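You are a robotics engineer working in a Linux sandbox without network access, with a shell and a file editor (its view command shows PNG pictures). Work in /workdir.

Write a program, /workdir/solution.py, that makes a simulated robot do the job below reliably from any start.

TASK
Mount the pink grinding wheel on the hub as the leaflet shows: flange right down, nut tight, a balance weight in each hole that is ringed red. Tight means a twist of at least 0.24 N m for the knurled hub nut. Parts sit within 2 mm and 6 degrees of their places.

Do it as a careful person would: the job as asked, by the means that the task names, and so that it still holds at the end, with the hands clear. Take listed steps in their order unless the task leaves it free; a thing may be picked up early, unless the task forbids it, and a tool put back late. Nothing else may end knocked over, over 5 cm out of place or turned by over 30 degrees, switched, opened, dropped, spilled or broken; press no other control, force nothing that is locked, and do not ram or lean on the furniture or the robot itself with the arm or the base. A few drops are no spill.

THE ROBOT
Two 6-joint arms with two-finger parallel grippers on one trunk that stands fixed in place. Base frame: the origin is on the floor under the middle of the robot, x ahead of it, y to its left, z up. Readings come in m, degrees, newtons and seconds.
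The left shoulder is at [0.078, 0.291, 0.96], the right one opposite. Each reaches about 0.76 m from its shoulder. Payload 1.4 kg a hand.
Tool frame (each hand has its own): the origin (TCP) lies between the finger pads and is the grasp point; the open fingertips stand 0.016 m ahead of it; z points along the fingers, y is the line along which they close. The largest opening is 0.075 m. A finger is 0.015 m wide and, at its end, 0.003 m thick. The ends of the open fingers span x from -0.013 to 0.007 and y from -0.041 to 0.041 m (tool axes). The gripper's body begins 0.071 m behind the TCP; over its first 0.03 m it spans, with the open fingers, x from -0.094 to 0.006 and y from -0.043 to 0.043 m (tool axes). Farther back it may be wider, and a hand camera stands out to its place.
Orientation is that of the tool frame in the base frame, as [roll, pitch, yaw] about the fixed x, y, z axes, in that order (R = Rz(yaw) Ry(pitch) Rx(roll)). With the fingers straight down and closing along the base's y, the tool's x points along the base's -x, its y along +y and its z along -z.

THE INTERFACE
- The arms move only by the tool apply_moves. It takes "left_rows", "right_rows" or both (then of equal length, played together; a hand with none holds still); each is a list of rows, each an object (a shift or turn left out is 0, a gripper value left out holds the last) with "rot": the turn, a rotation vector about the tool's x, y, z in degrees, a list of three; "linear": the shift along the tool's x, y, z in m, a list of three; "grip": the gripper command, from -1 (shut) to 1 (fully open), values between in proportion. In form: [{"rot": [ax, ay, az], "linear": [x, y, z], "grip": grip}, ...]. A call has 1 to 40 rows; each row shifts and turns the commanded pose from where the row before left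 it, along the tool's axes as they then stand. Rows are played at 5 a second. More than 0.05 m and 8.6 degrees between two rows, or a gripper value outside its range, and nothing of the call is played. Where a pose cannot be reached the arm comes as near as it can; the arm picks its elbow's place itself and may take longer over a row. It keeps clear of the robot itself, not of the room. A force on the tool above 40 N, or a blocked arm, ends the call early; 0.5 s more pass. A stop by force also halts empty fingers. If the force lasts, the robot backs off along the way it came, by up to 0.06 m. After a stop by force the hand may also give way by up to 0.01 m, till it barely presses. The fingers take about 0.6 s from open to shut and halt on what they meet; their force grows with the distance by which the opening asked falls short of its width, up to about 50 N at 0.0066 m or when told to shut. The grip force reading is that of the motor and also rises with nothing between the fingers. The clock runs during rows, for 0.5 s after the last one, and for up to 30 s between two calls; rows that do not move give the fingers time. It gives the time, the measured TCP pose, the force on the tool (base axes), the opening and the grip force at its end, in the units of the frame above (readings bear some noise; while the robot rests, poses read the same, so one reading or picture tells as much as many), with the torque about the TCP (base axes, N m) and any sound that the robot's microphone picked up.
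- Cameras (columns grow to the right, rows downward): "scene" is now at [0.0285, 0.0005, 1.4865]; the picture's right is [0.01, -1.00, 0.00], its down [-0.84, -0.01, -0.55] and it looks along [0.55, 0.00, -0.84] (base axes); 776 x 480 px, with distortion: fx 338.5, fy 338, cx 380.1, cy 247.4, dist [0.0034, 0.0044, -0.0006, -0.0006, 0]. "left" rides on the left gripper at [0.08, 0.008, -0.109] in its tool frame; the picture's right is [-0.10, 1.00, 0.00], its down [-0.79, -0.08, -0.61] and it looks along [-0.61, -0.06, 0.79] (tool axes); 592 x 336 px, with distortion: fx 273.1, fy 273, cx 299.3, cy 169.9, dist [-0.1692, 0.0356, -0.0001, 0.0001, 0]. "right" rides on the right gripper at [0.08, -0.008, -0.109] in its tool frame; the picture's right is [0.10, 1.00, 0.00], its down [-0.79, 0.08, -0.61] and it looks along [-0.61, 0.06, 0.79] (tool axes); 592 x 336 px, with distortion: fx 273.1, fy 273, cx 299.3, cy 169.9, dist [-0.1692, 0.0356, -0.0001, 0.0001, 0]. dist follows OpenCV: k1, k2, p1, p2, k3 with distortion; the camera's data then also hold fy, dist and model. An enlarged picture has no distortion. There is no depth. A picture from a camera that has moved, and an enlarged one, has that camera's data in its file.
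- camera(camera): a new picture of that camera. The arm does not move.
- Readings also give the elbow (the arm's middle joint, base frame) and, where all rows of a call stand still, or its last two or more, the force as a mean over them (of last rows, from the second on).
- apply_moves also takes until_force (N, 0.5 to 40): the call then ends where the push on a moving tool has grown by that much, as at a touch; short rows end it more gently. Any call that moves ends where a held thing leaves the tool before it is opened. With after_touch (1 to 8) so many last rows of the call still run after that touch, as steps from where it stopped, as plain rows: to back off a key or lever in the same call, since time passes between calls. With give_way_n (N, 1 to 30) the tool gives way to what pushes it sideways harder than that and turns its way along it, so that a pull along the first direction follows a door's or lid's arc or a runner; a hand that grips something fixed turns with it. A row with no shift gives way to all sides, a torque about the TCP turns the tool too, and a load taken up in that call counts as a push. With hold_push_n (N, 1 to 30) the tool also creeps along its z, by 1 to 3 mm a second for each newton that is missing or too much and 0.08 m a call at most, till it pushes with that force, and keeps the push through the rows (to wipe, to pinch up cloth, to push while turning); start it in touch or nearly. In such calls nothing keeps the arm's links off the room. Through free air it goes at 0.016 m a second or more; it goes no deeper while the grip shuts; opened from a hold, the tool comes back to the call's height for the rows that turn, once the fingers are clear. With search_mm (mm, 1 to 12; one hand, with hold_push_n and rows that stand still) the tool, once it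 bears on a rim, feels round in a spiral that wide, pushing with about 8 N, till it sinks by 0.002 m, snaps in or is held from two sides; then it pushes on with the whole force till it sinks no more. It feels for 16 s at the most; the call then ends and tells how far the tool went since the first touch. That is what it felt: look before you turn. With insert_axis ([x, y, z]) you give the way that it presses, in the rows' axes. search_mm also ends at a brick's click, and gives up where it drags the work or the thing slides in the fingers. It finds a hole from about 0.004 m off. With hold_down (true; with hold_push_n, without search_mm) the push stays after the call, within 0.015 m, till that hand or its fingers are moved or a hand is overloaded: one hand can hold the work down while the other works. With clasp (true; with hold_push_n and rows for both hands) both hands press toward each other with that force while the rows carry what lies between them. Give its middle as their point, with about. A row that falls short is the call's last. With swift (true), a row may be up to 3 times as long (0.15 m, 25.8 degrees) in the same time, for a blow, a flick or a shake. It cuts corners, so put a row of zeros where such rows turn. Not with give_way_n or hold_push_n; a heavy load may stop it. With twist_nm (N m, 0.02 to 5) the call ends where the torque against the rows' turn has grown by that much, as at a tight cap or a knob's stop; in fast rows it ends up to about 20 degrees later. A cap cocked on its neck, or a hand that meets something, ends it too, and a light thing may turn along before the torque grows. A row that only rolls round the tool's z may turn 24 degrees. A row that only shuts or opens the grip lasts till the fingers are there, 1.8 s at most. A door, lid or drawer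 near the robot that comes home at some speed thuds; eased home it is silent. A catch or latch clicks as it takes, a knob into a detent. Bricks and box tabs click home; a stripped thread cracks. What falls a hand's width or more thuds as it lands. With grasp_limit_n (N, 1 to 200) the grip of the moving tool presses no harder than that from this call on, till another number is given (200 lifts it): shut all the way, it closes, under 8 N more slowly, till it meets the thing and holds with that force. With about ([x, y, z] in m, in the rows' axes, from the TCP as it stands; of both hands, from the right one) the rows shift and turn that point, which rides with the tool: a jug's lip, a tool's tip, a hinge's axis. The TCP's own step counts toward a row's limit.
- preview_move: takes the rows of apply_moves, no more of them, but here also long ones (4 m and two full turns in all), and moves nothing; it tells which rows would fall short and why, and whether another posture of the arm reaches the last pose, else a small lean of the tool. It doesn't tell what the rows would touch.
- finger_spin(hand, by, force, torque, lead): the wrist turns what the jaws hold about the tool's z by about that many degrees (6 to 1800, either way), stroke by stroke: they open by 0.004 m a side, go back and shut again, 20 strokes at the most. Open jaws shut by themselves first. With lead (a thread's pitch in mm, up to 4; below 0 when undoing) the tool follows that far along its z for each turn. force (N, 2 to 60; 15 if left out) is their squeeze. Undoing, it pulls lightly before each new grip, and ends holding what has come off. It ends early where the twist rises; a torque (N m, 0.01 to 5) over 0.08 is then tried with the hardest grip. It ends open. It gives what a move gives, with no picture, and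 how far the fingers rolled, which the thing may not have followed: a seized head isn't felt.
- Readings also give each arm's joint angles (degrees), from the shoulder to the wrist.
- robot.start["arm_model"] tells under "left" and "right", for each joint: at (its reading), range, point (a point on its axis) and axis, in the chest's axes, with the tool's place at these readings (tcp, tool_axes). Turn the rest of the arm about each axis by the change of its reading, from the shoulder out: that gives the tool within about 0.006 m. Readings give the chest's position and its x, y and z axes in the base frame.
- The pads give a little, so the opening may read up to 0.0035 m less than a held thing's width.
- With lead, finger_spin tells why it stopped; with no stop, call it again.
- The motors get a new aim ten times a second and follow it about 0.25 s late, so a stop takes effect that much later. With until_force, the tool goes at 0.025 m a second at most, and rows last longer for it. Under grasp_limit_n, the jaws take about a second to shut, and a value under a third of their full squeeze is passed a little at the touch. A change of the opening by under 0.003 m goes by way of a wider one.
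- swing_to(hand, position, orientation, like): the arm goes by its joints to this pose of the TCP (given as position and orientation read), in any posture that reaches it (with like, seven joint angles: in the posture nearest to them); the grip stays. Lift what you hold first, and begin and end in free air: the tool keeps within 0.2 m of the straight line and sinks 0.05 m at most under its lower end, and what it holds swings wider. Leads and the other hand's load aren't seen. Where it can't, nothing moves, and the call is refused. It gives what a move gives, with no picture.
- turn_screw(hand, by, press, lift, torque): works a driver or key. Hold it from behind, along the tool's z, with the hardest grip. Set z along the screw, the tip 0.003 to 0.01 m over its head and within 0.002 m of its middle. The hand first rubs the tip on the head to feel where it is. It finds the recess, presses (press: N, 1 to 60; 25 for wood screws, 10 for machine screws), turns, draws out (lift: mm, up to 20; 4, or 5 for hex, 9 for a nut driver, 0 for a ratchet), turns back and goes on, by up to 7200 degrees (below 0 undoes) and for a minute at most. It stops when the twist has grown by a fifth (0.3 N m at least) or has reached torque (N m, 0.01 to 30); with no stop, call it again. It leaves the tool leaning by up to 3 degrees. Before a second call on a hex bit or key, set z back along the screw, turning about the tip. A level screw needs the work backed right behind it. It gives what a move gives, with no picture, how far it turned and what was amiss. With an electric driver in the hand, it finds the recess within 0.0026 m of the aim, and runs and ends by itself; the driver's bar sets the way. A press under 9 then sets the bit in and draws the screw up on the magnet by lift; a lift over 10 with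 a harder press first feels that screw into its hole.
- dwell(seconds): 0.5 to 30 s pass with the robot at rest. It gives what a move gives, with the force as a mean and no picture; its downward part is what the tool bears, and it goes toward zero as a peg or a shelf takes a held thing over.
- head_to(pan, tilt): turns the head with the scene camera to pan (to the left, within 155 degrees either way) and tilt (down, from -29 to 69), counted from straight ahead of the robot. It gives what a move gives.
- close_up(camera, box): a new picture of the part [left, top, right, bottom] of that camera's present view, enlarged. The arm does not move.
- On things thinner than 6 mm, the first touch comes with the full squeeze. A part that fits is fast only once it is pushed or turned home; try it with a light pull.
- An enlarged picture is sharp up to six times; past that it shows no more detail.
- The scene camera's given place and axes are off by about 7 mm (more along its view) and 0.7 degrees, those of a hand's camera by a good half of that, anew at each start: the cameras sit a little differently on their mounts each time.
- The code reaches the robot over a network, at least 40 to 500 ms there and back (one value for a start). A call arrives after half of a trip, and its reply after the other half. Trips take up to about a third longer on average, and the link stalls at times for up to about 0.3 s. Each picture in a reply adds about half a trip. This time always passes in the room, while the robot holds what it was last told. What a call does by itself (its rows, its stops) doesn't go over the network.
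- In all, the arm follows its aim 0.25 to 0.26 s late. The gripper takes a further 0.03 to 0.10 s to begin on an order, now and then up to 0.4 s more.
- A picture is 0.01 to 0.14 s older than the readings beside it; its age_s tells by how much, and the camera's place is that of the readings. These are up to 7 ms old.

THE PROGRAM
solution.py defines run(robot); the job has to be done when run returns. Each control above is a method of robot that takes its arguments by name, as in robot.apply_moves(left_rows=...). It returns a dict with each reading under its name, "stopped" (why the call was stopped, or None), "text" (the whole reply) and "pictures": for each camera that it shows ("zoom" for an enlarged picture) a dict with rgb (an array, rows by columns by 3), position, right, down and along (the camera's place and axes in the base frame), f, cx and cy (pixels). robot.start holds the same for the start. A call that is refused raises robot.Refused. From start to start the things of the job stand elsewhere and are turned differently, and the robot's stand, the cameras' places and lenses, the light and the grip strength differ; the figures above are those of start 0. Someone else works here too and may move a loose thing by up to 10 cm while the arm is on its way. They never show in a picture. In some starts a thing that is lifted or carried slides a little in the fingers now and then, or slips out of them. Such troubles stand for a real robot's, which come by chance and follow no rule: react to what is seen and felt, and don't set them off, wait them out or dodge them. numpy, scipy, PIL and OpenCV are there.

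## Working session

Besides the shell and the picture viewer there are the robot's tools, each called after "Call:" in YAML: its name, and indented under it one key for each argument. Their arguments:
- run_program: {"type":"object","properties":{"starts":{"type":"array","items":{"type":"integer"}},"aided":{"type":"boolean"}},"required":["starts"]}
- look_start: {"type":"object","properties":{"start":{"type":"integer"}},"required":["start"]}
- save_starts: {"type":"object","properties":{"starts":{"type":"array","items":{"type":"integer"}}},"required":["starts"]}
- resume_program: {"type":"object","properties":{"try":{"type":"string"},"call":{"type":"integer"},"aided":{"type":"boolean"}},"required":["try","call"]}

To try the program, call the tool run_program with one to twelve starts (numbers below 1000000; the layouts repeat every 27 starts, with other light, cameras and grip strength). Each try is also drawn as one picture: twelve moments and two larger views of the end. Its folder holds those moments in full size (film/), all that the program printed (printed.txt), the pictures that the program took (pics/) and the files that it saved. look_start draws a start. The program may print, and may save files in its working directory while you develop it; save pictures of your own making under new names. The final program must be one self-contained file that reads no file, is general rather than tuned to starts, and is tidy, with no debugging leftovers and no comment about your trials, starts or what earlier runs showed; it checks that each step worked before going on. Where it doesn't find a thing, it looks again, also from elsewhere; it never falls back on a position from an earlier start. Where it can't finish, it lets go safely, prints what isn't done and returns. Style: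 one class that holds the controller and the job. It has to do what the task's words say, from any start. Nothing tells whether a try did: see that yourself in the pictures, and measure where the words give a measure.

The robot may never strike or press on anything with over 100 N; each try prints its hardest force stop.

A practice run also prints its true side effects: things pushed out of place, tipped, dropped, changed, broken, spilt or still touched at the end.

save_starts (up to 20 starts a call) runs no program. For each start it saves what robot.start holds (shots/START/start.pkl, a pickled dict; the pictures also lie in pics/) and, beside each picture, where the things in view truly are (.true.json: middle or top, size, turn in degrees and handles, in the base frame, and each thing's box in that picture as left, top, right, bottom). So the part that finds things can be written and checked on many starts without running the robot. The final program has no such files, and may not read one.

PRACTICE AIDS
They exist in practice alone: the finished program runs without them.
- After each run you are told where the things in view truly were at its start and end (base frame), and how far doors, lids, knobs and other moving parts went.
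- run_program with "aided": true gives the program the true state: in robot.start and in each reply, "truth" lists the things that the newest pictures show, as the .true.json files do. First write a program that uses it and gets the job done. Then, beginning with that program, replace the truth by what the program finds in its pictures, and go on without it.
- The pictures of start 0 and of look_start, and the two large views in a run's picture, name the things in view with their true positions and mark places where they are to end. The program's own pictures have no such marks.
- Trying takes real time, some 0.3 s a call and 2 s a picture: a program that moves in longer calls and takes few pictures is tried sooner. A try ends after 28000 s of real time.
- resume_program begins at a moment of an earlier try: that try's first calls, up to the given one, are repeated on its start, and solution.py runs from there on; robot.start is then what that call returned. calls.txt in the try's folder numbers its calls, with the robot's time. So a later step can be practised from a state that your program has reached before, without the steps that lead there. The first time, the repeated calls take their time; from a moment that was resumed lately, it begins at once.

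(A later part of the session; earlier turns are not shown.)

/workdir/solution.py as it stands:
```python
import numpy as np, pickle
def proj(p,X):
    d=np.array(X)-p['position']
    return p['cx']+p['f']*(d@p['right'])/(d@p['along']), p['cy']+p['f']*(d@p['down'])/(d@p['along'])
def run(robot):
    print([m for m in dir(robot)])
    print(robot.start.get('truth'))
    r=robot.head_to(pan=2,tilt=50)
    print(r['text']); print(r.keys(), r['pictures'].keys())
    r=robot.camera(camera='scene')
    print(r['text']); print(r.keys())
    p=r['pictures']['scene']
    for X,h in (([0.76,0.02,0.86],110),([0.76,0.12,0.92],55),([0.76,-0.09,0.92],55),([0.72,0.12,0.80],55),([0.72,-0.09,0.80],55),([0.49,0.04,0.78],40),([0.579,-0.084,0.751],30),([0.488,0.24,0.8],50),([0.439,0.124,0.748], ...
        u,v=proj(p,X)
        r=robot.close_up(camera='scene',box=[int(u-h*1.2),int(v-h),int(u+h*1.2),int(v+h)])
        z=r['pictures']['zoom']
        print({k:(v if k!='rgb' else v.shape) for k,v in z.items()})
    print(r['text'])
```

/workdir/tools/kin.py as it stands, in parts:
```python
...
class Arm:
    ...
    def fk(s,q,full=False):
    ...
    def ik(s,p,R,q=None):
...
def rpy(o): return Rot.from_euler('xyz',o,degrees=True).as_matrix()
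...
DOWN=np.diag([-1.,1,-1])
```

```bash
cd /workdir; cat > tools/exp_base.py <<'E'
import pickle,time
np.set_printoptions(precision=2,suppress=True,linewidth=170)
class X:
    def __init__(s,robot):
        s.r=robot;s.st=robot.start;s.log=[]
        s.arm={h:Arm(robot.start,h) for h in('left','right')}
        s.cmd={h:s.pose(h) for h in s.arm}
    def pose(s,h): return np.array(s.st[h+'_position']),rpy(s.st[h+'_orientation'])
    def q(s,h): return np.radians(s.st[h+'_joint angles'])[J]
    def call(s,name,**k):
        r=getattr(s.r,name)(**k)
        if 't' in r: s.st=r
        e={a:b for a,b in r.items() if a!='pictures'}
        e['pictures']={c:{a:b for a,b in p.items() if a!='rgb'} for c,p in r['pictures'].items()}
        s.log.append((name,k,e,dict(s.cmd)))
        return r
    def save(s): pickle.dump((({a:b for a,b in s.r.start.items() if a!='pictures'}),s.log),open('log.pkl','wb'))
    def go(s,h,p,R,step=.03,ang=6,grip=None,hold=0,**k):
        p0,R0=s.cmd[h];p=np.array(p,float)
        w=Rot.from_matrix(R0.T@R).as_rotvec()
        n=int(max(1,np.ceil(np.linalg.norm(p-p0)/step),np.ceil(np.degrees(np.linalg.norm(w))/ang)))
        rows=[]
        for i in range(n):
            Ri=R0@Rot.from_rotvec(w*i/n).as_matrix()
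            rows.append({'rot':list(np.degrees(w/n)),'linear':list(Ri.T@(p-p0)/n)})
        rows+=[{'linear':[0,0,0]} for _ in range(hold)]
        if grip is not None: rows[0]['grip']=grip
        s.cmd[h]=(p,R)
        for i in range(0,len(rows),40): r=s.call('apply_moves',**{h+'_rows':rows[i:i+40]},**k)
        return r
    def show(s,h,tag=''):
        p,R=s.pose(h);pc,Rc=s.cmd[h];q=s.q(h);qc,_=s.arm[h].ik(pc,Rc,q)
        print(len(s.log),tag,'t',s.st['t'],'p',p*1000,'e',(p-pc)*1000,'dq',np.degrees(q-qc),'F',s.st[h+'_wrist_force'],s.st['stopped'] or '')
def proj(p,X):
    d=np.array(X)-p['position'];x=(d@p['right'])/(d@p['along']);y=(d@p['down'])/(d@p['along'])
    k=p.get('dist',[0,0]);r2=x*x+y*y;g=1+k[0]*r2+k[1]*r2*r2
    return p['cx']+p['f']*x*g,p['cy']+p['f']*y*g
E
cat > /tmp/e.py <<'E'
def run(robot):
    x=X(robot);h='right'
    p,R=x.cmd[h]
    r=x.go(h,p,R);print(r['text'],r.keys(),r['pictures'].keys());x.show(h)
    for i in range(2): x.go(h,p,R);x.show(h)
    p=np.array([.42,-.05,.95]);x.go(h,p,DOWN);x.show(h,'far')
    for i in range(3): x.go(h,p,DOWN);x.show(h)
    for ax in range(3):
        for sg in (1,-1):
            for i in range(8):
                p=p+np.eye(3)[ax]*sg*.002
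                x.go(h,p,DOWN);x.show(h,'xyz'[ax]+str(sg))
    r=x.call('preview_move',right_rows=[{'linear':[-.5,0,0]}]);print(r['text'],r.keys())
    x.save()
E
cat tools/kin.py tools/exp_base.py /tmp/e.py > solution.py
```

```text
(no output)
```

Call:
run_program:
  starts: [7]
  aided: true

```text
start 7: the program ran to its end; ended at 53 s after 56 calls; force stops 0; side effects: none; picture: runs/005_start7/film.png
truly, at the start (base frame, m): pink grinding wheel middle [0.488, 0.24, 0.814], turned -64.0 degrees; wheel flange middle [0.579, -0.084, 0.751], turned -170.0 degrees; balance weight middle [0.385, -0.164, 0.751], turned 35.0 degrees; balance weight middle [0.457, -0.226, 0.751], turned 114.0 degrees; knurled hub nut middle [0.439, 0.124, 0.748], turned -27.0 degrees; wheel cradle middle [0.488, 0.24, 0.762], turned -64.0 degrees; bronze cage cover middle [0.602, 0.525, 0.757], turned -90.0 degrees; ribbed beech block middle [0.602, 0.525, 0.747], turned -90.0 degrees; small beech block middle [0.442, -0.16, 0.751], turned -90.0 degrees; steel roller middle [0.588, 0.624, 0.761], turned -90.0 degrees
truly, at the end (base frame, m): pink grinding wheel middle [0.488, 0.24, 0.814], turned -64.0 degrees; wheel flange middle [0.579, -0.084, 0.751], turned -170.0 degrees; balance weight middle [0.385, -0.164, 0.751], turned 35.0 degrees; balance weight middle [0.457, -0.226, 0.751], turned 114.0 degrees; knurled hub nut middle [0.439, 0.124, 0.748], turned -27.0 degrees; small beech block middle [0.442, -0.16, 0.751], turned -90.0 degrees; wheel cradle middle [0.488, 0.24, 0.762], turned -64.0 degrees; leaflet middle [0.798, -0.005, 0.873], turned -83.0 degrees; bronze cage cover middle [0.602, 0.525, 0.757], turned -90.0 degrees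; ribbed beech block middle [0.602, 0.525, 0.747], turned -90.0 degrees; steel roller middle [0.588, 0.624, 0.761], turned -90.0 degrees
   -0.8   -0.48] F [7.2, 5.2, 1.7] 
38 y-1 t 37.4 p [401.8 -59.4 940.5] e [-18.2 -11.4  -9.5] dq [ -0.38 -10.25  21.8   -2.9   -0.8   -0.28] F [8.7, 6.7, 2.4] 
39 y-1 t 38.3 p [401.5 -60.8 938.2] e [-18.5 -10.8 -11.8] dq [-0.28 -9.39 20.44 -3.2  -0.8  -0.08] F [10.0, 6.6, 3.2] 
40 z1 t 39.2 p [402.  -61.3 938.2] e [-18.  -11.3 -13.8] dq [ -0.38 -10.03  22.51  -3.2   -0.8   -0.18] F [4.7, 3.3, 0.4] 
41 z1 t 40.0 p [401.9 -61.4 938.4] e [-18.1 -11.4 -15.6] dq [ -0.38 -11.1   25.23  -3.1   -0.8   -0.18] F [3.3, 4.1, -0.1] 
42 z1 t 40.9 p [402.  -62.  938.4] e [-18.  -12.  -17.6] dq [ -0.38 -14.9   34.15  -3.    -0.8   -0.18] F [0.5, 0.9, -3.1] 
43 z1 t 41.8 p [401.7 -62.2 938.8] e [-18.3 -12.2 -19.2] dq [ -0.37 -11.24  28.86  -2.8   -0.8   -0.17] F [-1.5, -0.5, -3.3] 
44 z1 t 42.6 p [403.  -61.6 942.7] e [-17.  -11.6 -17.3] dq [-0.47 -7.97 19.88 -0.09 -0.8  -0.18] F [-1.8, -0.4, -3.8] 
45 z1 t 43.5 p [403.1 -61.7 945.6] e [-16.9 -11.7 -16.4] dq [-0.47 -8.45 20.87 -1.33 -0.8  -0.18] F [-2.5, 0.3, -2.9] 
46 z1 t 44.5 p [403.2 -61.4 949. ] e [-16.8 -11.4 -15. ] dq [ -0.48 -17.26  38.34  -1.1   -0.8   -0.18] F [-2.7, -1.5, -4.6] 
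47 z1 t 45.3 p [403.  -61.7 949.6] e [-17.  -11.7 -16.4] dq [ -0.48 -19.92  44.78  -0.9   -0.8   -0.18] F [-1.3, 0.5, -2.7] 
48 z-1 t 46.2 p [403.2 -61.6 949.7] e [-16.8 -11.6 -14.3] dq [ -0.48 -17.36  38.24  -1.    -0.8   -0.18] F [0.6, 1.0, -1.3] 
49 z-1 t 47.0 p [403.5 -61.5 949.6] e [-16.5 -11.5 -12.4] dq [-0.48 -9.99 24.2  -1.1  -0.8  -0.18] F [2.6, 2.1, 0.0] 
50 z-1 t 47.9 p [403.7 -61.7 949.7] e [-16.3 -11.7 -10.3] dq [ -0.47 -18.74  40.89  -1.2   -0.8   -0.18] F [4.6, 3.3, 0.8] 
51 z-1 t 48.8 p [403.3 -62.1 948.8] e [-16.7 -12.1  -9.2] dq [ -0.58 -12.17  28.49  -1.2   -0.8   -0.18] F [8.7, 6.1, 2.8] 
52 z-1 t 49.6 p [402.8 -62.4 947.2] e [-17.2 -12.4  -8.8] dq [ -0.58 -15.22  32.85  -1.5   -0.8   -0.18] F [8.2, 6.4, 2.8] 
53 z-1 t 50.5 p [403.1 -62.3 945.5] e [-16.9 -12.3  -8.5] dq [ -0.58 -11.3   23.73  -2.    -0.8   -0.18] F [8.4, 4.6, 2.7] 
54 z-1 t 51.4 p [403.  -62.6 942.1] e [-17.  -12.6  -9.9] dq [ -0.58 -10.23  21.91  -2.6   -0.8   -0.18] F [9.4, 6.0, 2.6] 
55 z-1 t 52.4 p [403.3 -62.3 941. ] e [-16.7 -12.3  -9. ] dq [-0.58 -9.49 20.04 -3.   -0.8  -0.18] F [9.9, 6.2, 3.5] 
right hand would fall short: row 1 (row 1: joint 4 at its end (1 is at the shoulder); short by 0.481 m and 0.0 degrees; no clear posture reaches the last pose from here) dict_keys(['stopped', 'text', 'right hand would fall short', 'truth', 'pictures'])
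```

```bash
cd /workdir; d=$(ls -d runs/* | tail -1); ls $d $d/pics | head -30; cat $d/printed.txt
```

```text
runs/005_start7:
calls.txt
film
film.png
log.pkl
pics
printed.txt
solution.py

runs/005_start7/pics:
000_left.json
000_left.png
000_right.json
000_right.png
000_scene.json
000_scene.png
t: 1.3
left_position: [0.2628, 0.4577, 1.0089]
left_orientation: [179.4, -1.4, -179.0]
left_wrist_force: [0.4, 0.5, 0.5]
left_mean force: [0.09, -0.07, 0.02]
left_moment: [0.01, -0.01, -0.03]
left_grip_width: 0.0751
left_grasp_force: 0.0
left_joint angles: [-32.0, 5.6, 0.0, 92.4, 82.9, 91.2, -31.1]
left_elbow: [0.0964, 0.3258, 1.2217]
right_position: [0.2605, -0.4656, 1.0107]
right_orientation: [-179.8, -0.2, 179.1]
right_wrist_force: [-0.4, 0.3, -0.1]
right_mean force: [0.2, -0.24, 0.04]
right_moment: [-0.01, 0.0, 0.01]
right_grip_width: 0.0751
right_grasp_force: 0.0
right_joint angles: [-34.1, 5.4, 0.0, 92.0, 82.6, 90.3, -33.2]
right_elbow: [0.0984, -0.3267, 1.2242]
right joints allow a turn about the tool's z of: [160.0, -80.0]
chest position: [0.0001, -0.0001, 0.9601]
chest axes: [[1.0, 0.0, 0.0], [0.0, 1.0, 0.0], [0.0, 0.0, 1.0]]
head pan, tilt: [2.4, 61.8] dict_keys(['stopped', 'text', 't', 'left_position', 'left_orientation', 'left_wrist_force', 'left_mean force', 'left_moment', 'left_grip_width', 'left_grasp_force', 'left_joint angles', 'left_elbow', 'right_position', 'right_orientation', 'right_wrist_force', 'right_mean force', 'right_moment', 'right_grip_width', 'right_grasp_force', 'right_joint angles', 'right_elbow', "right joints allow a turn about the tool's z of", 'chest position', 'chest axes', 'head pan, tilt', 'truth', 'pictures']) dict_keys([])
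1  t 1.3 p [ 260.5 -465.6 1010.7] e [0. 0. 0.] dq [-0.04 -0.05  0.05 -0.05  0.02 -0.04] F [-0.4, 0.3, -0.1] 
2  t 2.1 p [ 260.5 -465.6 1010.7] e [0. 0. 0.] dq [-0.04 -0.05  0.05 -0.05  0.02 -0.04] F [0.1, 1.0, 0.5] 
3  t 3.0 p [ 260.5 -465.6 1010.7] e [0. 0. 0.] dq [-0.04 -0.05  0.05 -0.05  0.02 -0.04] F [-0.5, 0.6, -1.0] 
4 far t 6.7 p [413.6 -63.4 954.2] e [ -6.4 -13.4   4.2] dq [-1.28 -9.19 16.14 -1.9  -0.9  -2.18] F [-7.7, -5.2, -3.4] 
5  t 7.6 p [412.2 -64.  954.5] e [ -7.8 -14.    4.5] dq [-1.28 -9.19 16.14 -1.5  -0.9  -1.98] F [-7.4, -5.1, -3.0] 
6  t 8.5 p [412.3 -63.9 954.5] e [ -7.7 -13.9   4.5] dq [-1.28 -9.19 16.14 -1.5  -0.9  -1.98] F [-7.3, -5.3, -2.0] 
7  t 9.6 p [412.3 -63.9 954.6] e [ -7.7 -13.9   4.6] dq [-1.28 -9.19 16.14 -1.5  -0.9  -1.98] F [-7.6, -5.1, -4.0] 
8 x1 t 10.4 p [413.  -64.3 956.5] e [ -9.  -14.3   6.5] dq [ -1.25 -10.74  18.83  -1.1   -0.9   -1.85] F [-10.7, -5.4, -5.1] 
9 x1 t 11.4 p [414.4 -64.4 955.3] e [ -9.6 -14.4   5.3] dq [ -1.22 -14.23  26.73  -0.9   -0.9   -1.72] F [-10.7, -5.5, -4.5] 
10 x1 t 12.3 p [416.  -63.8 955.1] e [-10.  -13.8   5.1] dq [-1.1  -8.89 16.6  -0.6  -0.9  -1.6 ] F [-10.2, -5.9, -4.1] 
11 x1 t 13.2 p [415.9 -64.  955.1] e [-12.1 -14.    5.1] dq [ -0.97 -10.69  20.99  -0.5   -0.9   -1.48] F [-9.9, -6.3, -4.4] 
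12 x1 t 14.0 p [416.3 -64.  955.1] e [-13.7 -14.    5.1] dq [ -0.85 -11.22  21.61  -0.7   -0.9   -1.35] F [-2.6, -1.8, -0.8] 
13 x1 t 14.9 p [416.5 -64.1 955. ] e [-15.5 -14.1   5. ] dq [ -0.83 -12.72  25.21  -0.7   -0.9   -1.23] F [-7.8, -4.5, -2.5] 
14 x1 t 15.8 p [416.4 -64.2 955.1] e [-17.6 -14.2   5.1] dq [ -0.71 -12.83  25.21  -0.7   -0.9   -1.11] F [-7.8, -4.1, -3.3] 
15 x1 t 16.9 p [417.4 -63.6 955.4] e [-18.6 -13.6   5.4] dq [ -0.59 -12.74  24.71  -0.6   -0.9   -0.99] F [-10.7, -6.1, -4.4] 
16 x-1 t 17.8 p [417.5 -63.6 954.3] e [-16.5 -13.6   4.3] dq [ -0.71 -12.53  24.81  -0.7   -0.9   -1.11] F [-5.7, -3.8, -1.7] 
17 x-1 t 18.7 p [417.4 -63.7 954.3] e [-14.6 -13.7   4.3] dq [ -0.83 -12.62  25.01  -0.8   -0.9   -1.23] F [3.4, 1.7, 2.4] 
18 x-1 t 19.5 p [414.4 -64.8 951.4] e [-15.6 -14.8   1.4] dq [ -0.85 -11.12  22.31  -0.9   -0.9   -1.35] F [4.5, 1.9, 3.0] 
19 x-1 t 20.4 p [412.1 -65.5 947.3] e [-15.9 -15.5  -2.7] dq [ -0.87 -13.94  27.53  -1.2   -0.9   -1.48] F [7.0, 3.8, 3.9] 
20 x-1 t 21.4 p [409.6 -66.5 941.7] e [-16.4 -16.5  -8.3] dq [-1.   -9.94 22.74 -1.9  -0.8  -1.6 ] F [7.9, 4.4, 2.8] 
21 x-1 t 22.3 p [408.8 -66.4 939.3] e [-15.2 -16.4 -10.7] dq [ -1.02 -15.18  33.35  -2.4   -0.8   -1.72] F [9.4, 4.3, 2.6] 
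22 x-1 t 23.2 p [407.4 -66.9 936.6] e [-14.6 -16.9 -13.4] dq [ -1.15 -10.14  22.73  -2.8   -0.8   -1.75] F [11.3, 5.2, 1.8] 
23 x-1 t 24.1 p [405.7 -67.5 937.9] e [-14.3 -17.5 -12.1] dq [-1.28 -9.19 20.34 -3.1  -0.8  -1.78] F [9.6, 5.6, 3.3] 
24 y1 t 25.0 p [405.  -66.5 937.9] e [-15.  -18.5 -12.1] dq [ -1.28 -10.25  22.4   -3.2   -0.8   -1.78] F [8.5, 5.0, 1.5] 
25 y1 t 25.9 p [403.8 -64.4 938.1] e [-16.2 -18.4 -11.9] dq [ -1.18 -11.35  24.81  -3.2   -0.8   -1.68] F [2.8, 1.4, 0.7] 
26 y1 t 26.7 p [403.4 -63.7 938.1] e [-16.6 -19.7 -11.9] dq [ -1.29 -13.41  29.2   -3.1   -0.8   -1.69] F [0.0, -1.6, -1.5] 
27 y1 t 27.8 p [402.6 -61.8 938.4] e [-17.4 -19.8 -11.6] dq [ -1.19 -15.22  32.82  -3.1   -0.8   -1.69] F [-3.4, -2.4, -3.3] 
28 y1 t 28.7 p [403.8 -58.  941.4] e [-16.2 -18.   -8.6] dq [ -1.09 -18.55  39.08  -3.    -0.8   -1.59] F [-4.9, -3.6, -3.8] 
29 y1 t 29.6 p [404.7 -55.8 943.6] e [-15.3 -17.8  -6.4] dq [ -1.09 -21.27  44.34  -3.    -0.8   -1.59] F [-4.5, -4.3, -3.9] 
30 y1 t 30.4 p [406.2 -52.6 946.8] e [-13.8 -16.6  -3.2] dq [ -1.09 -19.18  38.19  -2.9   -0.8   -1.59] F [-6.6, -4.0, -2.8] 
31 y1 t 31.3 p [407.  -51.4 949.5] e [-13.  -17.4  -0.5] dq [ -1.19 -12.02  24.26  -2.6   -0.8   -1.69] F [-7.6, -5.4, -3.8] 
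32 y-1 t 32.2 p [406.8 -50.9 949.5] e [-13.2 -14.9  -0.5] dq [ -0.99 -15.83  30.28  -2.6   -0.8   -1.39] F [-4.4, -2.9, -1.9] 
33 y-1 t 33.1 p [407.1 -51.2 949.5] e [-12.9 -13.2  -0.5] dq [ -0.79 -20.34  40.17  -2.7   -0.8   -1.19] F [1.4, 1.1, 0.4] 
34 y-1 t 34.0 p [407.5 -51.8 949.5] e [-12.5 -11.8  -0.5] dq [ -0.69 -17.39  34.38  -2.7   -0.8   -0.99] F [2.3, 0.8, 1.7] 
35 y-1 t 34.8 p [406.9 -53.2 948.3] e [-13.1 -11.2  -1.7] dq [ -0.59 -14.21  27.78  -2.8   -0.8   -0.89] F [5.4, 3.2, 2.9] 
36 y-1 t 35.7 p [405.4 -54.7 946.1] e [-14.6 -10.7  -3.9] dq [ -0.49 -13.41  27.1   -2.8   -0.8   -0.69] F [6.1, 4.2, 2.3] 
37 y-1 t 36.5 p [403.1 -56.9 942.7] e [-16.9 -10.9  -7.3] dq [ -0.28 -11.45  23.61  -2.9   -0.8   -0.48] F [7.2, 5.2, 1.7] 
38 y-1 t 37.4 p [401.8 -59.4 940.5] e [-18.2 -11.4  -9.5] dq [ -0.38 -10.25  21.8   -2.9   -0.8   -0.28] F [8.7, 6.7, 2.4] 
39 y-1 t 38.3 p [401.5 -60.8 938.2] e [-18.5 -10.8 -11.8] dq [-0.28 -9.39 20.44 -3.2  -0.8  -0.08] F [10.0, 6.6, 3.2] 
40 z1 t 39.2 p [402.  -61.3 938.2] e [-18.  -11.3 -13.8] dq [ -0.38 -10.03  22.51  -3.2   -0.8   -0.18] F [4.7, 3.3, 0.4] 
41 z1 t 40.0 p [401.9 -61.4 938.4] e [-18.1 -11.4 -15.6] dq [ -0.38 -11.1   25.23  -3.1   -0.8   -0.18] F [3.3, 4.1, -0.1] 
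42 z1 t 40.9 p [402.  -62.  938.4] e [-18.  -12.  -17.6] dq [ -0.38 -14.9   34.15  -3.    -0.8   -0.18] F [0.5, 0.9, -3.1] 
43 z1 t 41.8 p [401.7 -62.2 938.8] e [-18.3 -12.2 -19.2] dq [ -0.37 -11.24  28.86  -2.8   -0.8   -0.17] F [-1.5, -0.5, -3.3] 
44 z1 t 42.6 p [403.  -61.6 942.7] e [-17.  -11.6 -17.3] dq [-0.47 -7.97 19.88 -0.09 -0.8  -0.18] F [-1.8, -0.4, -3.8] 
45 z1 t 43.5 p [403.1 -61.7 945.6] e [-16.9 -11.7 -16.4] dq [-0.47 -8.45 20.87 -1.33 -0.8  -0.18] F [-2.5, 0.3, -2.9] 
46 z1 t 44.5 p [403.2 -61.4 949. ] e [-16.8 -11.4 -15. ] dq [ -0.48 -17.26  38.34  -1.1   -0.8   -0.18] F [-2.7, -1.5, -4.6] 
47 z1 t 45.3 p [403.  -61.7 949.6] e [-17.  -11.7 -16.4] dq [ -0.48 -19.92  44.78  -0.9   -0.8   -0.18] F [-1.3, 0.5, -2.7] 
48 z-1 t 46.2 p [403.2 -61.6 949.7] e [-16.8 -11.6 -14.3] dq [ -0.48 -17.36  38.24  -1.    -0.8   -0.18] F [0.6, 1.0, -1.3] 
49 z-1 t 47.0 p [403.5 -61.5 949.6] e [-16.5 -11.5 -12.4] dq [-0.48 -9.99 24.2  -1.1  -0.8  -0.18] F [2.6, 2.1, 0.0] 
50 z-1 t 47.9 p [403.7 -61.7 949.7] e [-16.3 -11.7 -10.3] dq [ -0.47 -18.74  40.89  -1.2   -0.8   -0.18] F [4.6, 3.3, 0.8] 
51 z-1 t 48.8 p [403.3 -62.1 948.8] e [-16.7 -12.1  -9.2] dq [ -0.58 -12.17  28.49  -1.2   -0.8   -0.18] F [8.7, 6.1, 2.8] 
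52 z-1 t 49.6 p [402.8 -62.4 947.2] e [-17.2 -12.4  -8.8] dq [ -0.58 -15.22  32.85  -1.5   -0.8   -0.18] F [8.2, 6.4, 2.8] 
53 z-1 t 50.5 p [403.1 -62.3 945.5] e [-16.9 -12.3  -8.5] dq [ -0.58 -11.3   23.73  -2.    -0.8   -0.18] F [8.4, 4.6, 2.7] 
54 z-1 t 51.4 p [403.  -62.6 942.1] e [-17.  -12.6  -9.9] dq [ -0.58 -10.23  21.91  -2.6   -0.8   -0.18] F [9.4, 6.0, 2.6] 
55 z-1 t 52.4 p [403.3 -62.3 941. ] e [-16.7 -12.3  -9. ] dq [-0.58 -9.49 20.04 -3.   -0.8  -0.18] F [9.9, 6.2, 3.5] 
right hand would fall short: row 1 (row 1: joint 4 at its end (1 is at the shoulder); short by 0.481 m and 0.0 degrees; no clear posture reaches the last pose from here) dict_keys(['stopped', 'text', 'right hand would fall short', 'truth', 'pictures'])
```

```bash
cd /workdir; cat > /tmp/e.py <<'E'
def run(robot):
    x=X(robot);h='right';a=x.arm[h]
    for q in ([20,25,95,45,90,0],[30,65,55,30,90,60]):
        q=np.radians(q)
        x.go(h,*a.fk(q));x.show(h,'far')
        x.go(h,*a.fk(q));x.show(h,'far')
        for sg,n in ((1,10),(-1,18),(1,18)):
            for i in range(n):
                q=q+sg*np.radians([.12,.2,.2,.2,.2,.2])*[1,1,-1,1,1,1]
                x.go(h,*a.fk(q));x.show(h,str(sg))
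    x.save()
E
cat tools/kin.py tools/exp_base.py /tmp/e.py > solution.py; sed -i "s/print(len(s.log),tag.*/print(len(s.log),tag,'q',np.degrees(q),'dq',np.degrees(q-qc),s.st['stopped'] or '',file=open('out.txt','a'))/" solution.py
```

```text
(no output)
```

Call:
run_program:
  starts: [7]

```text
start 7: the program ran to its end; ended at 89 s after 96 calls; force stops 0; side effects: none; picture: runs/006_start7/film.png
truly, at the start (base frame, m): pink grinding wheel middle [0.488, 0.24, 0.814], turned -64.0 degrees; wheel flange middle [0.579, -0.084, 0.751], turned -170.0 degrees; balance weight middle [0.385, -0.164, 0.751], turned 35.0 degrees; balance weight middle [0.457, -0.226, 0.751], turned 114.0 degrees; knurled hub nut middle [0.439, 0.124, 0.748], turned -27.0 degrees; wheel cradle middle [0.488, 0.24, 0.762], turned -64.0 degrees; bronze cage cover middle [0.602, 0.525, 0.757], turned -90.0 degrees; ribbed beech block middle [0.602, 0.525, 0.747], turned -90.0 degrees; small beech block middle [0.442, -0.16, 0.751], turned -90.0 degrees; steel roller middle [0.588, 0.624, 0.761], turned -90.0 degrees
truly, at the end (base frame, m): pink grinding wheel middle [0.488, 0.24, 0.814], turned -64.0 degrees; wheel flange middle [0.579, -0.084, 0.751], turned -170.0 degrees; balance weight middle [0.385, -0.164, 0.751], turned 35.0 degrees; balance weight middle [0.457, -0.226, 0.751], turned 114.0 degrees; knurled hub nut middle [0.439, 0.124, 0.748], turned -27.0 degrees; wheel cradle middle [0.488, 0.24, 0.762], turned -64.0 degrees; small beech block middle [0.442, -0.16, 0.751], turned -90.0 degrees; leaflet middle [0.798, -0.005, 0.873], turned -83.0 degrees; bronze cage cover middle [0.602, 0.525, 0.757], turned -90.0 degrees; ribbed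 beech block middle [0.602, 0.525, 0.747], turned -90.0 degrees; steel roller middle [0.588, 0.624, 0.761], turned -90.0 degrees
```

```bash
cd /workdir; d=$(ls -d runs/* | tail -1); cat $d/out.txt; python3 -c "import matplotlib; print(matplotlib.__version__)"
```

```text
1 far q [19.5 23.9 96.3 46.3 88.7 -1.4] dq [-0.5 -1.1  1.3  1.3 -1.3 -1.4] 
2 far q [19.5 23.9 96.3 46.2 88.7 -1.1] dq [-0.5 -1.1  1.3  1.2 -1.3 -1.1] 
3 1 q [19.6 23.9 96.3 46.1 88.8 -0.8] dq [-0.52 -1.3   1.5   0.9  -1.4  -1.  ] 
4 1 q [19.7 24.2 95.5 46.1 89.3 -0.5] dq [-0.54 -1.2   0.9   0.7  -1.1  -0.9 ] 
5 1 q [19.8 24.2 95.5 46.1 89.4 -0.4] dq [-0.56 -1.4   1.1   0.5  -1.2  -1.  ] 
6 1 q [19.9 24.2 95.5 46.1 89.4 -0.3] dq [-0.58 -1.6   1.3   0.3  -1.4  -1.1 ] 
7 1 q [20.2 24.9 94.9 46.1 89.9  0.1] dq [-0.4 -1.1  0.9  0.1 -1.1 -0.9] 
8 1 q [20.2 24.9 94.8 46.1 90.1  0.2] dq [-0.52 -1.3   1.   -0.1  -1.1  -1.  ] 
9 1 q [20.2 25.  94.8 46.1 90.1  0.2] dq [-0.64 -1.4   1.2  -0.3  -1.3  -1.2 ] 
10 1 q [20.5 25.  94.8 46.1 90.7  0.7] dq [-0.46 -1.6   1.4  -0.5  -0.9  -0.9 ] 
11 1 q [20.6 25.4 94.7 46.1 90.7  0.7] dq [-0.48 -1.4   1.5  -0.7  -1.1  -1.1 ] 
12 1 q [20.6 25.4 94.6 46.1 90.7  1. ] dq [-0.6 -1.6  1.6 -0.9 -1.3 -1. ] 
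13 -1 q [20.6 25.4 94.5 46.2 90.7  1.1] dq [-0.48 -1.4   1.3  -0.6  -1.1  -0.7 ] 
14 -1 q [20.6 25.4 94.3 46.3 90.7  1.1] dq [-0.36 -1.2   0.9  -0.3  -0.9  -0.5 ] 
15 -1 q [20.6 25.4 94.3 46.3 90.7  1. ] dq [-0.24 -1.    0.7  -0.1  -0.7  -0.4 ] 
16 -1 q [20.6 25.4 94.3 46.3 90.7  1. ] dq [-0.12 -0.8   0.5   0.1  -0.5  -0.2 ] 
17 -1 q [20.5 25.4 94.3 46.3 90.7  1. ] dq [-0.1 -0.6  0.3  0.3 -0.3 -0. ] 
18 -1 q [20.4 25.4 94.3 46.2 90.6  1. ] dq [-0.08 -0.4   0.1   0.4  -0.2   0.2 ] 
19 -1 q [20.4 25.4 94.3 46.2 90.6  1. ] dq [ 0.04 -0.2  -0.1   0.6  -0.    0.4 ] 
20 -1 q [20.4 25.4 94.3 46.2 90.6  1. ] dq [ 0.16  0.   -0.3   0.8   0.2   0.6 ] 
21 -1 q [20.3 25.4 94.3 46.2 90.6  1. ] dq [ 0.18  0.2  -0.5   1.    0.4   0.8 ] 
22 -1 q [20.3 25.4 94.4 45.8 90.5  0.7] dq [ 0.3  0.4 -0.6  0.8  0.5  0.7] 
23 -1 q [20.3 25.4 94.4 45.8 90.5  0.6] dq [ 0.42  0.6  -0.8   1.    0.7   0.8 ] 
24 -1 q [20.3 25.4 94.4 45.8 90.5  0.6] dq [ 0.54  0.8  -1.    1.2   0.9   1.  ] 
25 -1 q [20.2 25.3 94.9 45.2 90.4  0.2] dq [ 0.56  0.9  -0.7   0.8   1.    0.8 ] 
26 -1 q [20.1 25.3 94.9 45.2 90.4  0.1] dq [ 0.58  1.1  -0.9   1.    1.2   0.9 ] 
27 -1 q [19.9 25.3 95.1 45.  90.1 -0.3] dq [ 0.5  1.3 -0.9  1.   1.1  0.7] 
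28 -1 q [19.8 25.3 95.1 45.  90.  -0.4] dq [ 0.52  1.5  -1.1   1.2   1.2   0.8 ] 
29 -1 q [19.7 25.3 95.7 44.5 89.8 -0.4] dq [ 0.54  1.7  -0.7   0.9   1.2   1.  ] 
30 -1 q [19.5 25.2 95.8 44.4 89.6 -0.7] dq [ 0.46  1.8  -0.8   1.    1.2   0.9 ] 
31 1 q [19.5 25.2 95.8 44.4 89.5 -0.8] dq [ 0.34  1.6  -0.6   0.8   0.9   0.6 ] 
32 1 q [19.5 25.2 95.8 44.4 89.6 -0.8] dq [ 0.22  1.4  -0.4   0.6   0.8   0.4 ] 
33 1 q [19.5 25.2 95.8 44.4 89.6 -0.8] dq [ 0.1  1.2 -0.2  0.4  0.6  0.2] 
34 1 q [19.7 25.2 95.8 44.5 89.6 -0.8] dq [ 0.18  1.   -0.    0.3   0.4   0.  ] 
35 1 q [19.7 25.2 95.8 44.5 89.7 -0.7] dq [ 0.06  0.8   0.2   0.1   0.3  -0.1 ] 
36 1 q [19.7 25.2 95.8 44.5 89.7 -0.7] dq [-0.06  0.6   0.4  -0.1   0.1  -0.3 ] 
37 1 q [19.8 25.2 95.7 44.5 89.7 -0.7] dq [-0.08  0.4   0.5  -0.3  -0.1  -0.5 ] 
38 1 q [19.8 25.3 95.7 44.5 89.7 -0.7] dq [-0.2  0.3  0.7 -0.5 -0.3 -0.7] 
39 1 q [19.8 25.2 95.7 44.5 89.7 -0.7] dq [-0.32  0.    0.9  -0.7  -0.5  -0.9 ] 
40 1 q [19.9 25.3 95.7 44.7 89.8 -0.7] dq [-0.34 -0.1   1.1  -0.7  -0.6  -1.1 ] 
41 1 q [20.  25.3 95.6 44.8 89.8 -0.5] dq [-0.36 -0.3   1.2  -0.8  -0.8  -1.1 ] 
42 1 q [20.2 25.3 95.7 44.7 89.8 -0.1] dq [-0.28 -0.5   1.5  -1.1  -1.   -0.9 ] 
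43 1 q [20.2 25.3 95.5 45.  90.   0.3] dq [-0.4 -0.7  1.5 -1.  -1.  -0.7] 
44 1 q [20.2 25.3 95.1 45.2 90.   0.3] dq [-0.52 -0.9   1.3  -1.   -1.2  -0.9 ] 
45 1 q [20.3 25.3 95.1 45.3 90.   0.3] dq [-0.54 -1.1   1.5  -1.1  -1.4  -1.1 ] 
46 1 q [20.5 25.3 94.6 45.9 90.5  0.8] dq [-0.46 -1.3   1.2  -0.7  -1.1  -0.8 ] 
47 1 q [20.6 25.3 94.4 46.  90.6  0.9] dq [-0.48 -1.5   1.2  -0.8  -1.2  -0.9 ] 
48 1 q [20.6 25.4 94.4 46.  90.6  0.9] dq [-0.6 -1.6  1.4 -1.  -1.4 -1.1] 
49 far q [29.9 63.2 56.8 31.1 89.7 57.8] dq [-0.1 -1.8  1.8  1.1 -0.3 -2.2] 
50 far q [29.9 63.2 56.5 31.  89.7 59.2] dq [-0.1 -1.8  1.5  1.  -0.3 -0.8] 
51 1 q [29.9 63.2 56.5 30.7 89.7 59.2] dq [-0.22 -2.    1.7   0.5  -0.5  -1.  ] 
52 1 q [29.9 63.7 55.6 30.8 89.8 59.4] dq [-0.34 -1.7   1.    0.4  -0.6  -1.  ] 
53 1 q [29.9 63.7 55.6 30.7 89.8 59.5] dq [-0.46 -1.9   1.2   0.1  -0.8  -1.1 ] 
54 1 q [30.1 63.7 55.6 30.7 89.8 59.9] dq [-0.38 -2.1   1.4  -0.1  -1.   -0.9 ] 
55 1 q [30.3 64.1 55.5 30.8 90.  60.2] dq [-0.3 -1.9  1.5 -0.2 -1.  -0.8] 
56 1 q [30.4 64.2 55.5 30.8 90.1 60.2] dq [-0.32 -2.    1.7  -0.4  -1.1  -1.  ] 
57 1 q [30.4 64.4 55.2 30.8 90.2 60.3] dq [-0.44 -2.    1.6  -0.6  -1.2  -1.1 ] 
58 1 q [30.5 64.4 55.2 30.7 90.2 60.4] dq [-0.46 -2.2   1.8  -0.9  -1.4  -1.2 ] 
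59 1 q [30.6 65.1 54.2 31.2 90.5 60.6] dq [-0.48 -1.7   1.   -0.6  -1.3  -1.2 ] 
60 1 q [30.7 65.1 54.2 31.3 90.7 60.7] dq [-0.5 -1.9  1.2 -0.7 -1.3 -1.3] 
61 -1 q [30.7 65.2 54.  31.3 90.7 60.8] dq [-0.38 -1.6   0.8  -0.5  -1.1  -1.  ] 
62 -1 q [30.7 65.2 54.  31.4 90.7 60.8] dq [-0.26 -1.4   0.6  -0.2  -0.9  -0.8 ] 
63 -1 q [30.7 65.2 54.  31.3 90.7 60.8] dq [-0.14 -1.2   0.4  -0.1  -0.7  -0.6 ] 
64 -1 q [30.6 65.1 54.  31.3 90.6 60.8] dq [-0.12 -1.1   0.2   0.1  -0.6  -0.4 ] 
65 -1 q [30.6 65.1 54.  31.3 90.6 60.8] dq [-0.  -0.9 -0.   0.3 -0.4 -0.2] 
66 -1 q [30.6 65.1 54.1 31.2 90.6 60.7] dq [ 0.12 -0.7  -0.1   0.4  -0.2  -0.1 ] 
67 -1 q [30.5 65.1 54.1 31.2 90.6 60.7] dq [ 0.14 -0.5  -0.3   0.6  -0.    0.1 ] 
68 -1 q [30.5 65.1 54.1 31.3 90.5 60.7] dq [ 0.26 -0.3  -0.5   0.9   0.1   0.3 ] 
69 -1 q [30.4 65.1 54.2 31.2 90.5 60.7] dq [ 0.28 -0.1  -0.6   1.    0.3   0.5 ] 
70 -1 q [30.4 65.1 54.2 31.1 90.5 60.7] dq [ 0.4  0.1 -0.8  1.1  0.5  0.7] 
71 -1 q [30.3 65.  54.5 30.7 90.4 60.7] dq [ 0.42  0.2  -0.7   0.9   0.6   0.9 ] 
72 -1 q [30.2 65.  54.5 30.6 90.4 60.4] dq [ 0.44  0.4  -0.9   1.    0.8   0.8 ] 
73 -1 q [30.1 65.  54.5 30.6 90.4 60.2] dq [ 0.46  0.6  -1.1   1.2   1.    0.8 ] 
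74 -1 q [30.1 65.1 54.5 30.6 90.4 60.2] dq [ 0.58  0.9  -1.3   1.4   1.2   1.  ] 
75 -1 q [29.9 65.  54.6 30.6 90.2 60. ] dq [ 0.5  1.  -1.4  1.6  1.2  1. ] 
76 -1 q [29.8 65.  55.4 29.9 90.1 59.7] dq [ 0.52  1.2  -0.8   1.1   1.3   0.9 ] 
77 -1 q [29.7 65.  55.4 29.9 90.1 59.6] dq [ 0.54  1.4  -1.    1.3   1.5   1.  ] 
78 -1 q [29.5 64.9 55.7 29.4 89.8 59.4] dq [ 0.46  1.5  -0.9   1.    1.4   1.  ] 
79 1 q [29.5 64.9 55.6 29.4 89.8 59.3] dq [ 0.34  1.3  -0.8   0.8   1.2   0.7 ] 
80 1 q [29.5 65.  55.6 29.4 89.8 59.3] dq [ 0.22  1.2  -0.6   0.6   1.    0.5 ] 
81 1 q [29.6 65.  55.6 29.5 89.8 59.3] dq [ 0.2  1.  -0.4  0.5  0.8  0.3] 
82 1 q [29.6 65.  55.6 29.5 89.8 59.4] dq [ 0.08  0.8  -0.2   0.3   0.6   0.2 ] 
83 1 q [29.7 65.  55.6 29.5 89.9 59.3] dq [ 0.06  0.6  -0.    0.1   0.5  -0.1 ] 
84 1 q [29.7 64.9 55.7 29.4 89.9 59.4] dq [-0.06  0.3   0.3  -0.2   0.3  -0.2 ] 
85 1 q [29.8 65.  55.6 29.5 89.9 59.4] dq [-0.08  0.2   0.4  -0.3   0.1  -0.4 ] 
86 1 q [29.8 65.  55.6 29.5 89.9 59.4] dq [-0.2  0.   0.6 -0.5 -0.1 -0.6] 
87 1 q [29.9 65.  55.5 29.5 90.  59.4] dq [-0.22 -0.2   0.7  -0.7  -0.2  -0.8 ] 
88 1 q [29.9 65.  55.5 29.6 90.  59.4] dq [-0.34 -0.4   0.9  -0.8  -0.4  -1.  ] 
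89 1 q [29.9 65.  55.5 29.7 90.  59.4] dq [-0.46 -0.6   1.1  -0.9  -0.6  -1.2 ] 
90 1 q [30.2 65.  55.3 30.  90.1 59.9] dq [-0.28 -0.8   1.1  -0.8  -0.7  -0.9 ] 
91 1 q [30.2 65.  55.3 30.  90.1 60. ] dq [-0.4 -1.   1.3 -1.  -0.9 -1. ] 
92 1 q [30.4 65.1 55.  30.3 90.2 60.2] dq [-0.32 -1.1   1.2  -0.9  -1.   -1.  ] 
93 1 q [30.5 65.1 54.9 30.5 90.4 60.3] dq [-0.34 -1.3   1.3  -0.9  -1.   -1.1 ] 
94 1 q [30.6 65.1 54.9 30.4 90.4 60.4] dq [-0.36 -1.5   1.5  -1.2  -1.2  -1.2 ] 
95 1 q [30.6 65.1 54.4 30.8 90.4 60.7] dq [-0.48 -1.7   1.2  -1.   -1.4  -1.1 ] 
96 1 q [30.8 65.2 54.2 31.1 90.8 60.8] dq [-0.4 -1.8  1.2 -0.9 -1.2 -1.2] 
Traceback (most recent call last):
  File "<string>", line 1, in <module>
    import matplotlib; print(matplotlib.__version__)
    ^^^^^^^^^^^^^^^^^
ModuleNotFoundError: No module named 'matplotlib'
```

```bash
cd /workdir
cat > tools/kin.py <<'E'
import numpy as np
from scipy.spatial.transform import Rotation as Rot
J=[0,1,3,4,5,6]
class Arm:
    def __init__(s,start,hand):
        m=start['arm_model'][hand]
        C=np.eye(3); c=np.array([0,0,.96])
        s.q0=np.radians(m['at'])[J]; s.rng=np.radians(m['range'])[J]
        s.pt=np.array(m['point'])[J]@C.T+c; s.ax=np.array(m['axis'])[J]@C.T
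        s.ax/=np.linalg.norm(s.ax,axis=1)[:,None]
        s.p0=C@np.array(m['tcp'])+c; s.R0=Rot.from_matrix(C@np.array(m['tool_axes']).T).as_matrix()
        s.sg=np.sign(s.ax[0,2]); s.base=np.r_[s.pt[0,:2],s.pt[1,2]]
    L0,L1,F0,F1,L4,L5,OFF=.02,.264,.245,.06,.074,.167,.044
    def fk(s,q,full=False):
        a=s.sg*q[0];u=np.array([np.cos(a),np.sin(a),0]);n=np.array([-u[1],u[0],0]);up=np.array([0,0,1.])
        D=lambda t:u*np.sin(t)+up*np.cos(t)
        S=s.base+s.L0*u;E=S+s.L1*D(q[1]);t=q[1]+q[2];W4=E+s.F0*D(t)+s.F1*D(t-np.pi/2)
        t+=q[3];W=W4+s.L4*D(t);b=-s.sg*(q[4]-np.pi/2)
        z=D(t)*np.cos(b)+n*np.sin(b);x0=D(t+np.pi/2);y0=np.cross(z,x0);r=s.sg*q[5]
        x=x0*np.cos(r)+y0*np.sin(r);R=np.c_[x,np.cross(z,x),z];p=W+s.L5*z+s.OFF*x
        if full: return p,R,np.array([S,E,W4,W])
        return p,R
    def iks(s,p,R):
        x,z=R[...,0],R[...,2]
        W=p-s.L5*z-s.OFF*x-s.base
        a=np.arctan2(W[...,1],W[...,0]);c,sn=np.cos(a),np.sin(a)
        zu=z[...,0]*c+z[...,1]*sn;zn=-z[...,0]*sn+z[...,1]*c
        t=np.arctan2(zu,z[...,2]);t=np.where(t<-.5,t+2*np.pi,t);b=np.arcsin(np.clip(zn,-1,1))
        r=np.hypot(W[...,0],W[...,1])-s.L0-s.L4*np.sin(t);h=W[...,2]-s.L4*np.cos(t)
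        F=np.hypot(s.F0,s.F1);d=np.hypot(r,h)
        with np.errstate(invalid='ignore'):
            e=np.arccos((d*d-s.L1**2-F*F)/(2*s.L1*F))
        q1=np.arctan2(r,h)-np.arctan2(F*np.sin(e),s.L1+F*np.cos(e));q2=e+np.arctan2(s.F1,s.F0)
        x0=np.stack([c*np.cos(t),sn*np.cos(t),-np.sin(t)],-1);y0=np.cross(z,x0)
        roll=np.arctan2((x*y0).sum(-1),(x*x0).sum(-1))
        return np.stack([s.sg*a,q1,q2,t-q1-q2,np.pi/2-s.sg*b,s.sg*roll],-1)
    def ik(s,p,R,q=None): return s.iks(np.array(p),R),0
    def margin(s,q): return np.nan_to_num(np.degrees(np.minimum(q-s.rng[:,0],s.rng[:,1]-q).min(-1)),nan=-99)
def rpy(o): return Rot.from_euler('xyz',o,degrees=True).as_matrix()
def Rz(a): return Rot.from_euler('z',a,degrees=True).as_matrix()
def Ry(a): return Rot.from_euler('y',a,degrees=True).as_matrix()
DOWN=np.diag([-1.,1,-1])
def tool(az,lean): return Rz(az)@Ry(-lean)@DOWN
E
cat > /tmp/t.py <<'E'
import sys,pickle;sys.path.insert(0,'tools')
from kin import *
from scipy.optimize import least_squares
np.set_printoptions(precision=4,suppress=True,linewidth=150)
S=[pickle.load(open(f'shots/{s}/start.pkl','rb')) for s in range(27)]
A=[Arm(s,h) for s in S for h in('left','right')]
for a in A[:4]+A[46:48]:
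    p,R=a.fk(a.q0);print((p-a.p0)*1000,np.degrees(Rot.from_matrix(R@a.R0.T).as_rotvec()),np.degrees(a.iks(p,R)-a.q0))
L=[]
for a in A:
    d=np.cross(a.ax[3],a.ax[4]);d*=np.sign(d@a.R0[:,2]);l4=(a.pt[4]-a.pt[3])@d;W=a.pt[3]+l4*d
    L.append([np.linalg.norm((a.pt[1]-a.pt[0])[:2]),np.linalg.norm(a.pt[2]-a.pt[1]),np.linalg.norm(a.pt[3]-a.pt[2]),l4,*(a.R0.T@(a.p0-W)),*(a.R0.T@(a.pt[5]-W))])
print(np.mean(L,0)*1000,np.std(L,0)*1000)
E
python3 /tmp/t.py
```

```text
[-0.045  -0.0482 -0.7274] [-0.0059 -0.0007 -0.0003] [-0.  0.  0. -0.  0.  0.]
[ 0.0392  0.0606 -0.6626] [ 0.005  -0.0062 -0.0048] [-0.  0.  0. -0.  0.  0.]
[-0.0164 -0.0381 -0.7573] [-0.0006  0.0059 -0.0038] [ 0.  0. -0.  0.  0.  0.]
[-0.0187  0.0057 -0.6761] [ 0.0004  0.0095 -0.0011] [-0. -0.  0. -0.  0. -0.]
[ 0.0237 -0.014  -0.6259] [-0.0004 -0.0118  0.0057] [ 0. -0.  0.  0.  0.  0.]
[ 0.0894 -0.0677 -0.7032] [ 0.0047 -0.0112 -0.0065] [-0. -0.  0. -0.  0. -0.]
[ 20.0029 263.9999 252.2442  74.0022  43.9922  -0.0034 166.297   -0.0077  -0.0063  35.2994] [0.0297 0.0273 0.0358 0.0458 0.0455 0.0459 0.0394 0.0359 0.0537 0.0364]
```

```bash
cd /workdir; sed -i 's/.074,.167,.044/.074,.1663,.044/' tools/kin.py; cat >> tools/exp_base.py <<'E'
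CAM={'left':[.08,.008,-.109],'right':[.08,-.008,-.109]}
def campose(x,h):
    if h=='scene': return x.scene
    p0=x.r.start['pictures'][h];P=np.array(x.r.start[h+'_position']);R=rpy(x.r.start[h+'_orientation'])
    p,Rn=x.pose(h);D=Rn@R.T
    c=dict(p0);c['position']=p+D@(p0['position']-P)
    for k in('right','down','along'): c[k]=D@p0[k]
    return c
def zoom(x,h,X,rad):
    c=campose(x,h);u,v=proj(c,X);H,W=c['rgb'].shape[:2]
    hh=max(c['f']*rad/((np.array(X)-c['position'])@c['along']),H/12);ww=hh*W/H
    box=[int(max(0,u-ww)),int(max(0,v-hh)),int(min(W,u+ww)),int(min(H,v+hh))]
    try: return x.call('close_up',camera=h,box=box)
    except x.r.Refused as e: print('refused',e,box)
E
cat > /tmp/e.py <<'E'
def run(robot):
    x=X(robot);x.scene=robot.start['pictures']['scene']
    hub=np.array([.492,.04,.80]);fl=np.array([.579,-.084,.751]);nut=np.array([.439,.124,.748]);w=np.array([.385,-.164,.751]);wh=np.array([.488,.24,.814])
    zoom(x,'scene',hub,.08)
    def view(h,T,az,lean,dist,things):
        R=tool(az,lean);al=R@[-.5,0,.866];p=T-al*dist-R@CAM[h]
        q=x.arm[h].iks(p,R);print(h,az,lean,p,np.degrees(q))
        if x.arm[h].margin(q)<1: print('skip');return
        q0=x.arm[h].iks(*x.cmd[h])
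        for t in (.33,.66,1): x.go(h,*x.arm[h].fk(q0+(q-q0)*t))
        x.call('dwell',seconds=.5)
        x.call('camera',camera=h)
        for X_,r in things: zoom(x,h,X_,r)
    h='right'
    view(h,hub,38,20,.3,[(hub,.075),(fl,.045)])
    view(h,hub,90,20,.25,[(hub,.075)])
    view(h,hub,10,25,.28,[(hub,.075),(fl,.045)])
    view(h,fl,20,25,.22,[(fl,.045)])
    view(h,fl,70,25,.22,[(fl,.045)])
    view(h,w,20,0,.25,[(w,.02)])
    view(h,w,20,25,.2,[(w,.02)])
    view(h,w,100,0,.17,[(w,.02)])
    view(h,w,100,0,.25,[(w,.02)])
    for g in (0,-.6,-1):
        x.go(h,*x.cmd[h],grip=g,hold=3);zoom(x,h,x.pose(h)[0],.03)
    x.call('camera',camera=h)
    h='left'
    view(h,wh,-30,10,.35,[(wh,.08)])
    view(h,hub,-30,20,.35,[(hub,.075),(nut,.025)])
    view(h,hub,30,25,.3,[(hub,.075)])
    x.save()
E
cat tools/kin.py tools/exp_base.py /tmp/e.py > solution.py
```

```text
(no output)
```

Call:
run_program:
  starts: [7]
  aided: true

```text
start 7: the program ran to its end; ended at 77 s after 83 calls; force stops 0; side effects: none; picture: runs/007_start7/film.png
truly, at the start (base frame, m): pink grinding wheel middle [0.488, 0.24, 0.814], turned -64.0 degrees; wheel flange middle [0.579, -0.084, 0.751], turned -170.0 degrees; balance weight middle [0.385, -0.164, 0.751], turned 35.0 degrees; balance weight middle [0.457, -0.226, 0.751], turned 114.0 degrees; knurled hub nut middle [0.439, 0.124, 0.748], turned -27.0 degrees; wheel cradle middle [0.488, 0.24, 0.762], turned -64.0 degrees; bronze cage cover middle [0.602, 0.525, 0.757], turned -90.0 degrees; ribbed beech block middle [0.602, 0.525, 0.747], turned -90.0 degrees; small beech block middle [0.442, -0.16, 0.751], turned -90.0 degrees; steel roller middle [0.588, 0.624, 0.761], turned -90.0 degrees
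truly, at the end (base frame, m): pink grinding wheel middle [0.488, 0.24, 0.814], turned -64.0 degrees; wheel flange middle [0.481, -0.067, 0.751], turned -167.0 degrees; balance weight middle [0.385, -0.164, 0.751], turned 35.0 degrees; balance weight middle [0.457, -0.226, 0.751], turned 114.0 degrees; knurled hub nut middle [0.439, 0.124, 0.748], turned -27.0 degrees; small beech block middle [0.442, -0.16, 0.751], turned -90.0 degrees; wheel cradle middle [0.488, 0.24, 0.762], turned -64.0 degrees; leaflet middle [0.798, -0.005, 0.873], turned -83.0 degrees
right 38 20 [ 0.39 -0.03  0.92] [39.37 27.51 84.35 48.15 90.47  1.29]
right 90 20 [ 0.48 -0.04  0.89] [ 30.06  50.74  52.42  66.51  72.78 -58.37]
right 10 25 [0.38 0.03 0.9 ] [ 47.96  32.6   82.14  45.08 105.07  35.26]
right 20 25 [ 0.52 -0.1   0.81] [24.08 45.09 81.47 28.49 91.72  3.7 ]
right 70 25 [ 0.55 -0.14  0.81] [ 15.4   54.15  63.75  46.98  69.85 -51.9 ]
right 20 0 [ 0.34 -0.17  0.86] [ 24.02  22.79 105.47  51.74  90.     4.02]
right 20 25 [ 0.34 -0.17  0.8 ] [ 25.1   11.21 138.67   5.21  92.15   4.62]
right 100 0 [ 0.38 -0.17  0.79] [ 29.14  31.3  110.68  38.02  90.   -70.86]
right 100 0 [ 0.38 -0.21  0.86] [ 22.84  21.31 107.59  51.1   90.   -77.16]
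left -30 10 [0.37 0.3  0.99] [  1.85   9.42  91.45  70.3   85.3  -27.79]
left -30 20 [0.35 0.11 0.95] [ 32.95   8.21 102.5   49.31  91.01   2.77]
left 30 25 [ 0.39 -0.03  0.91] [ 49.09  42.61  62.11  70.25 114.52  78.  ]
```

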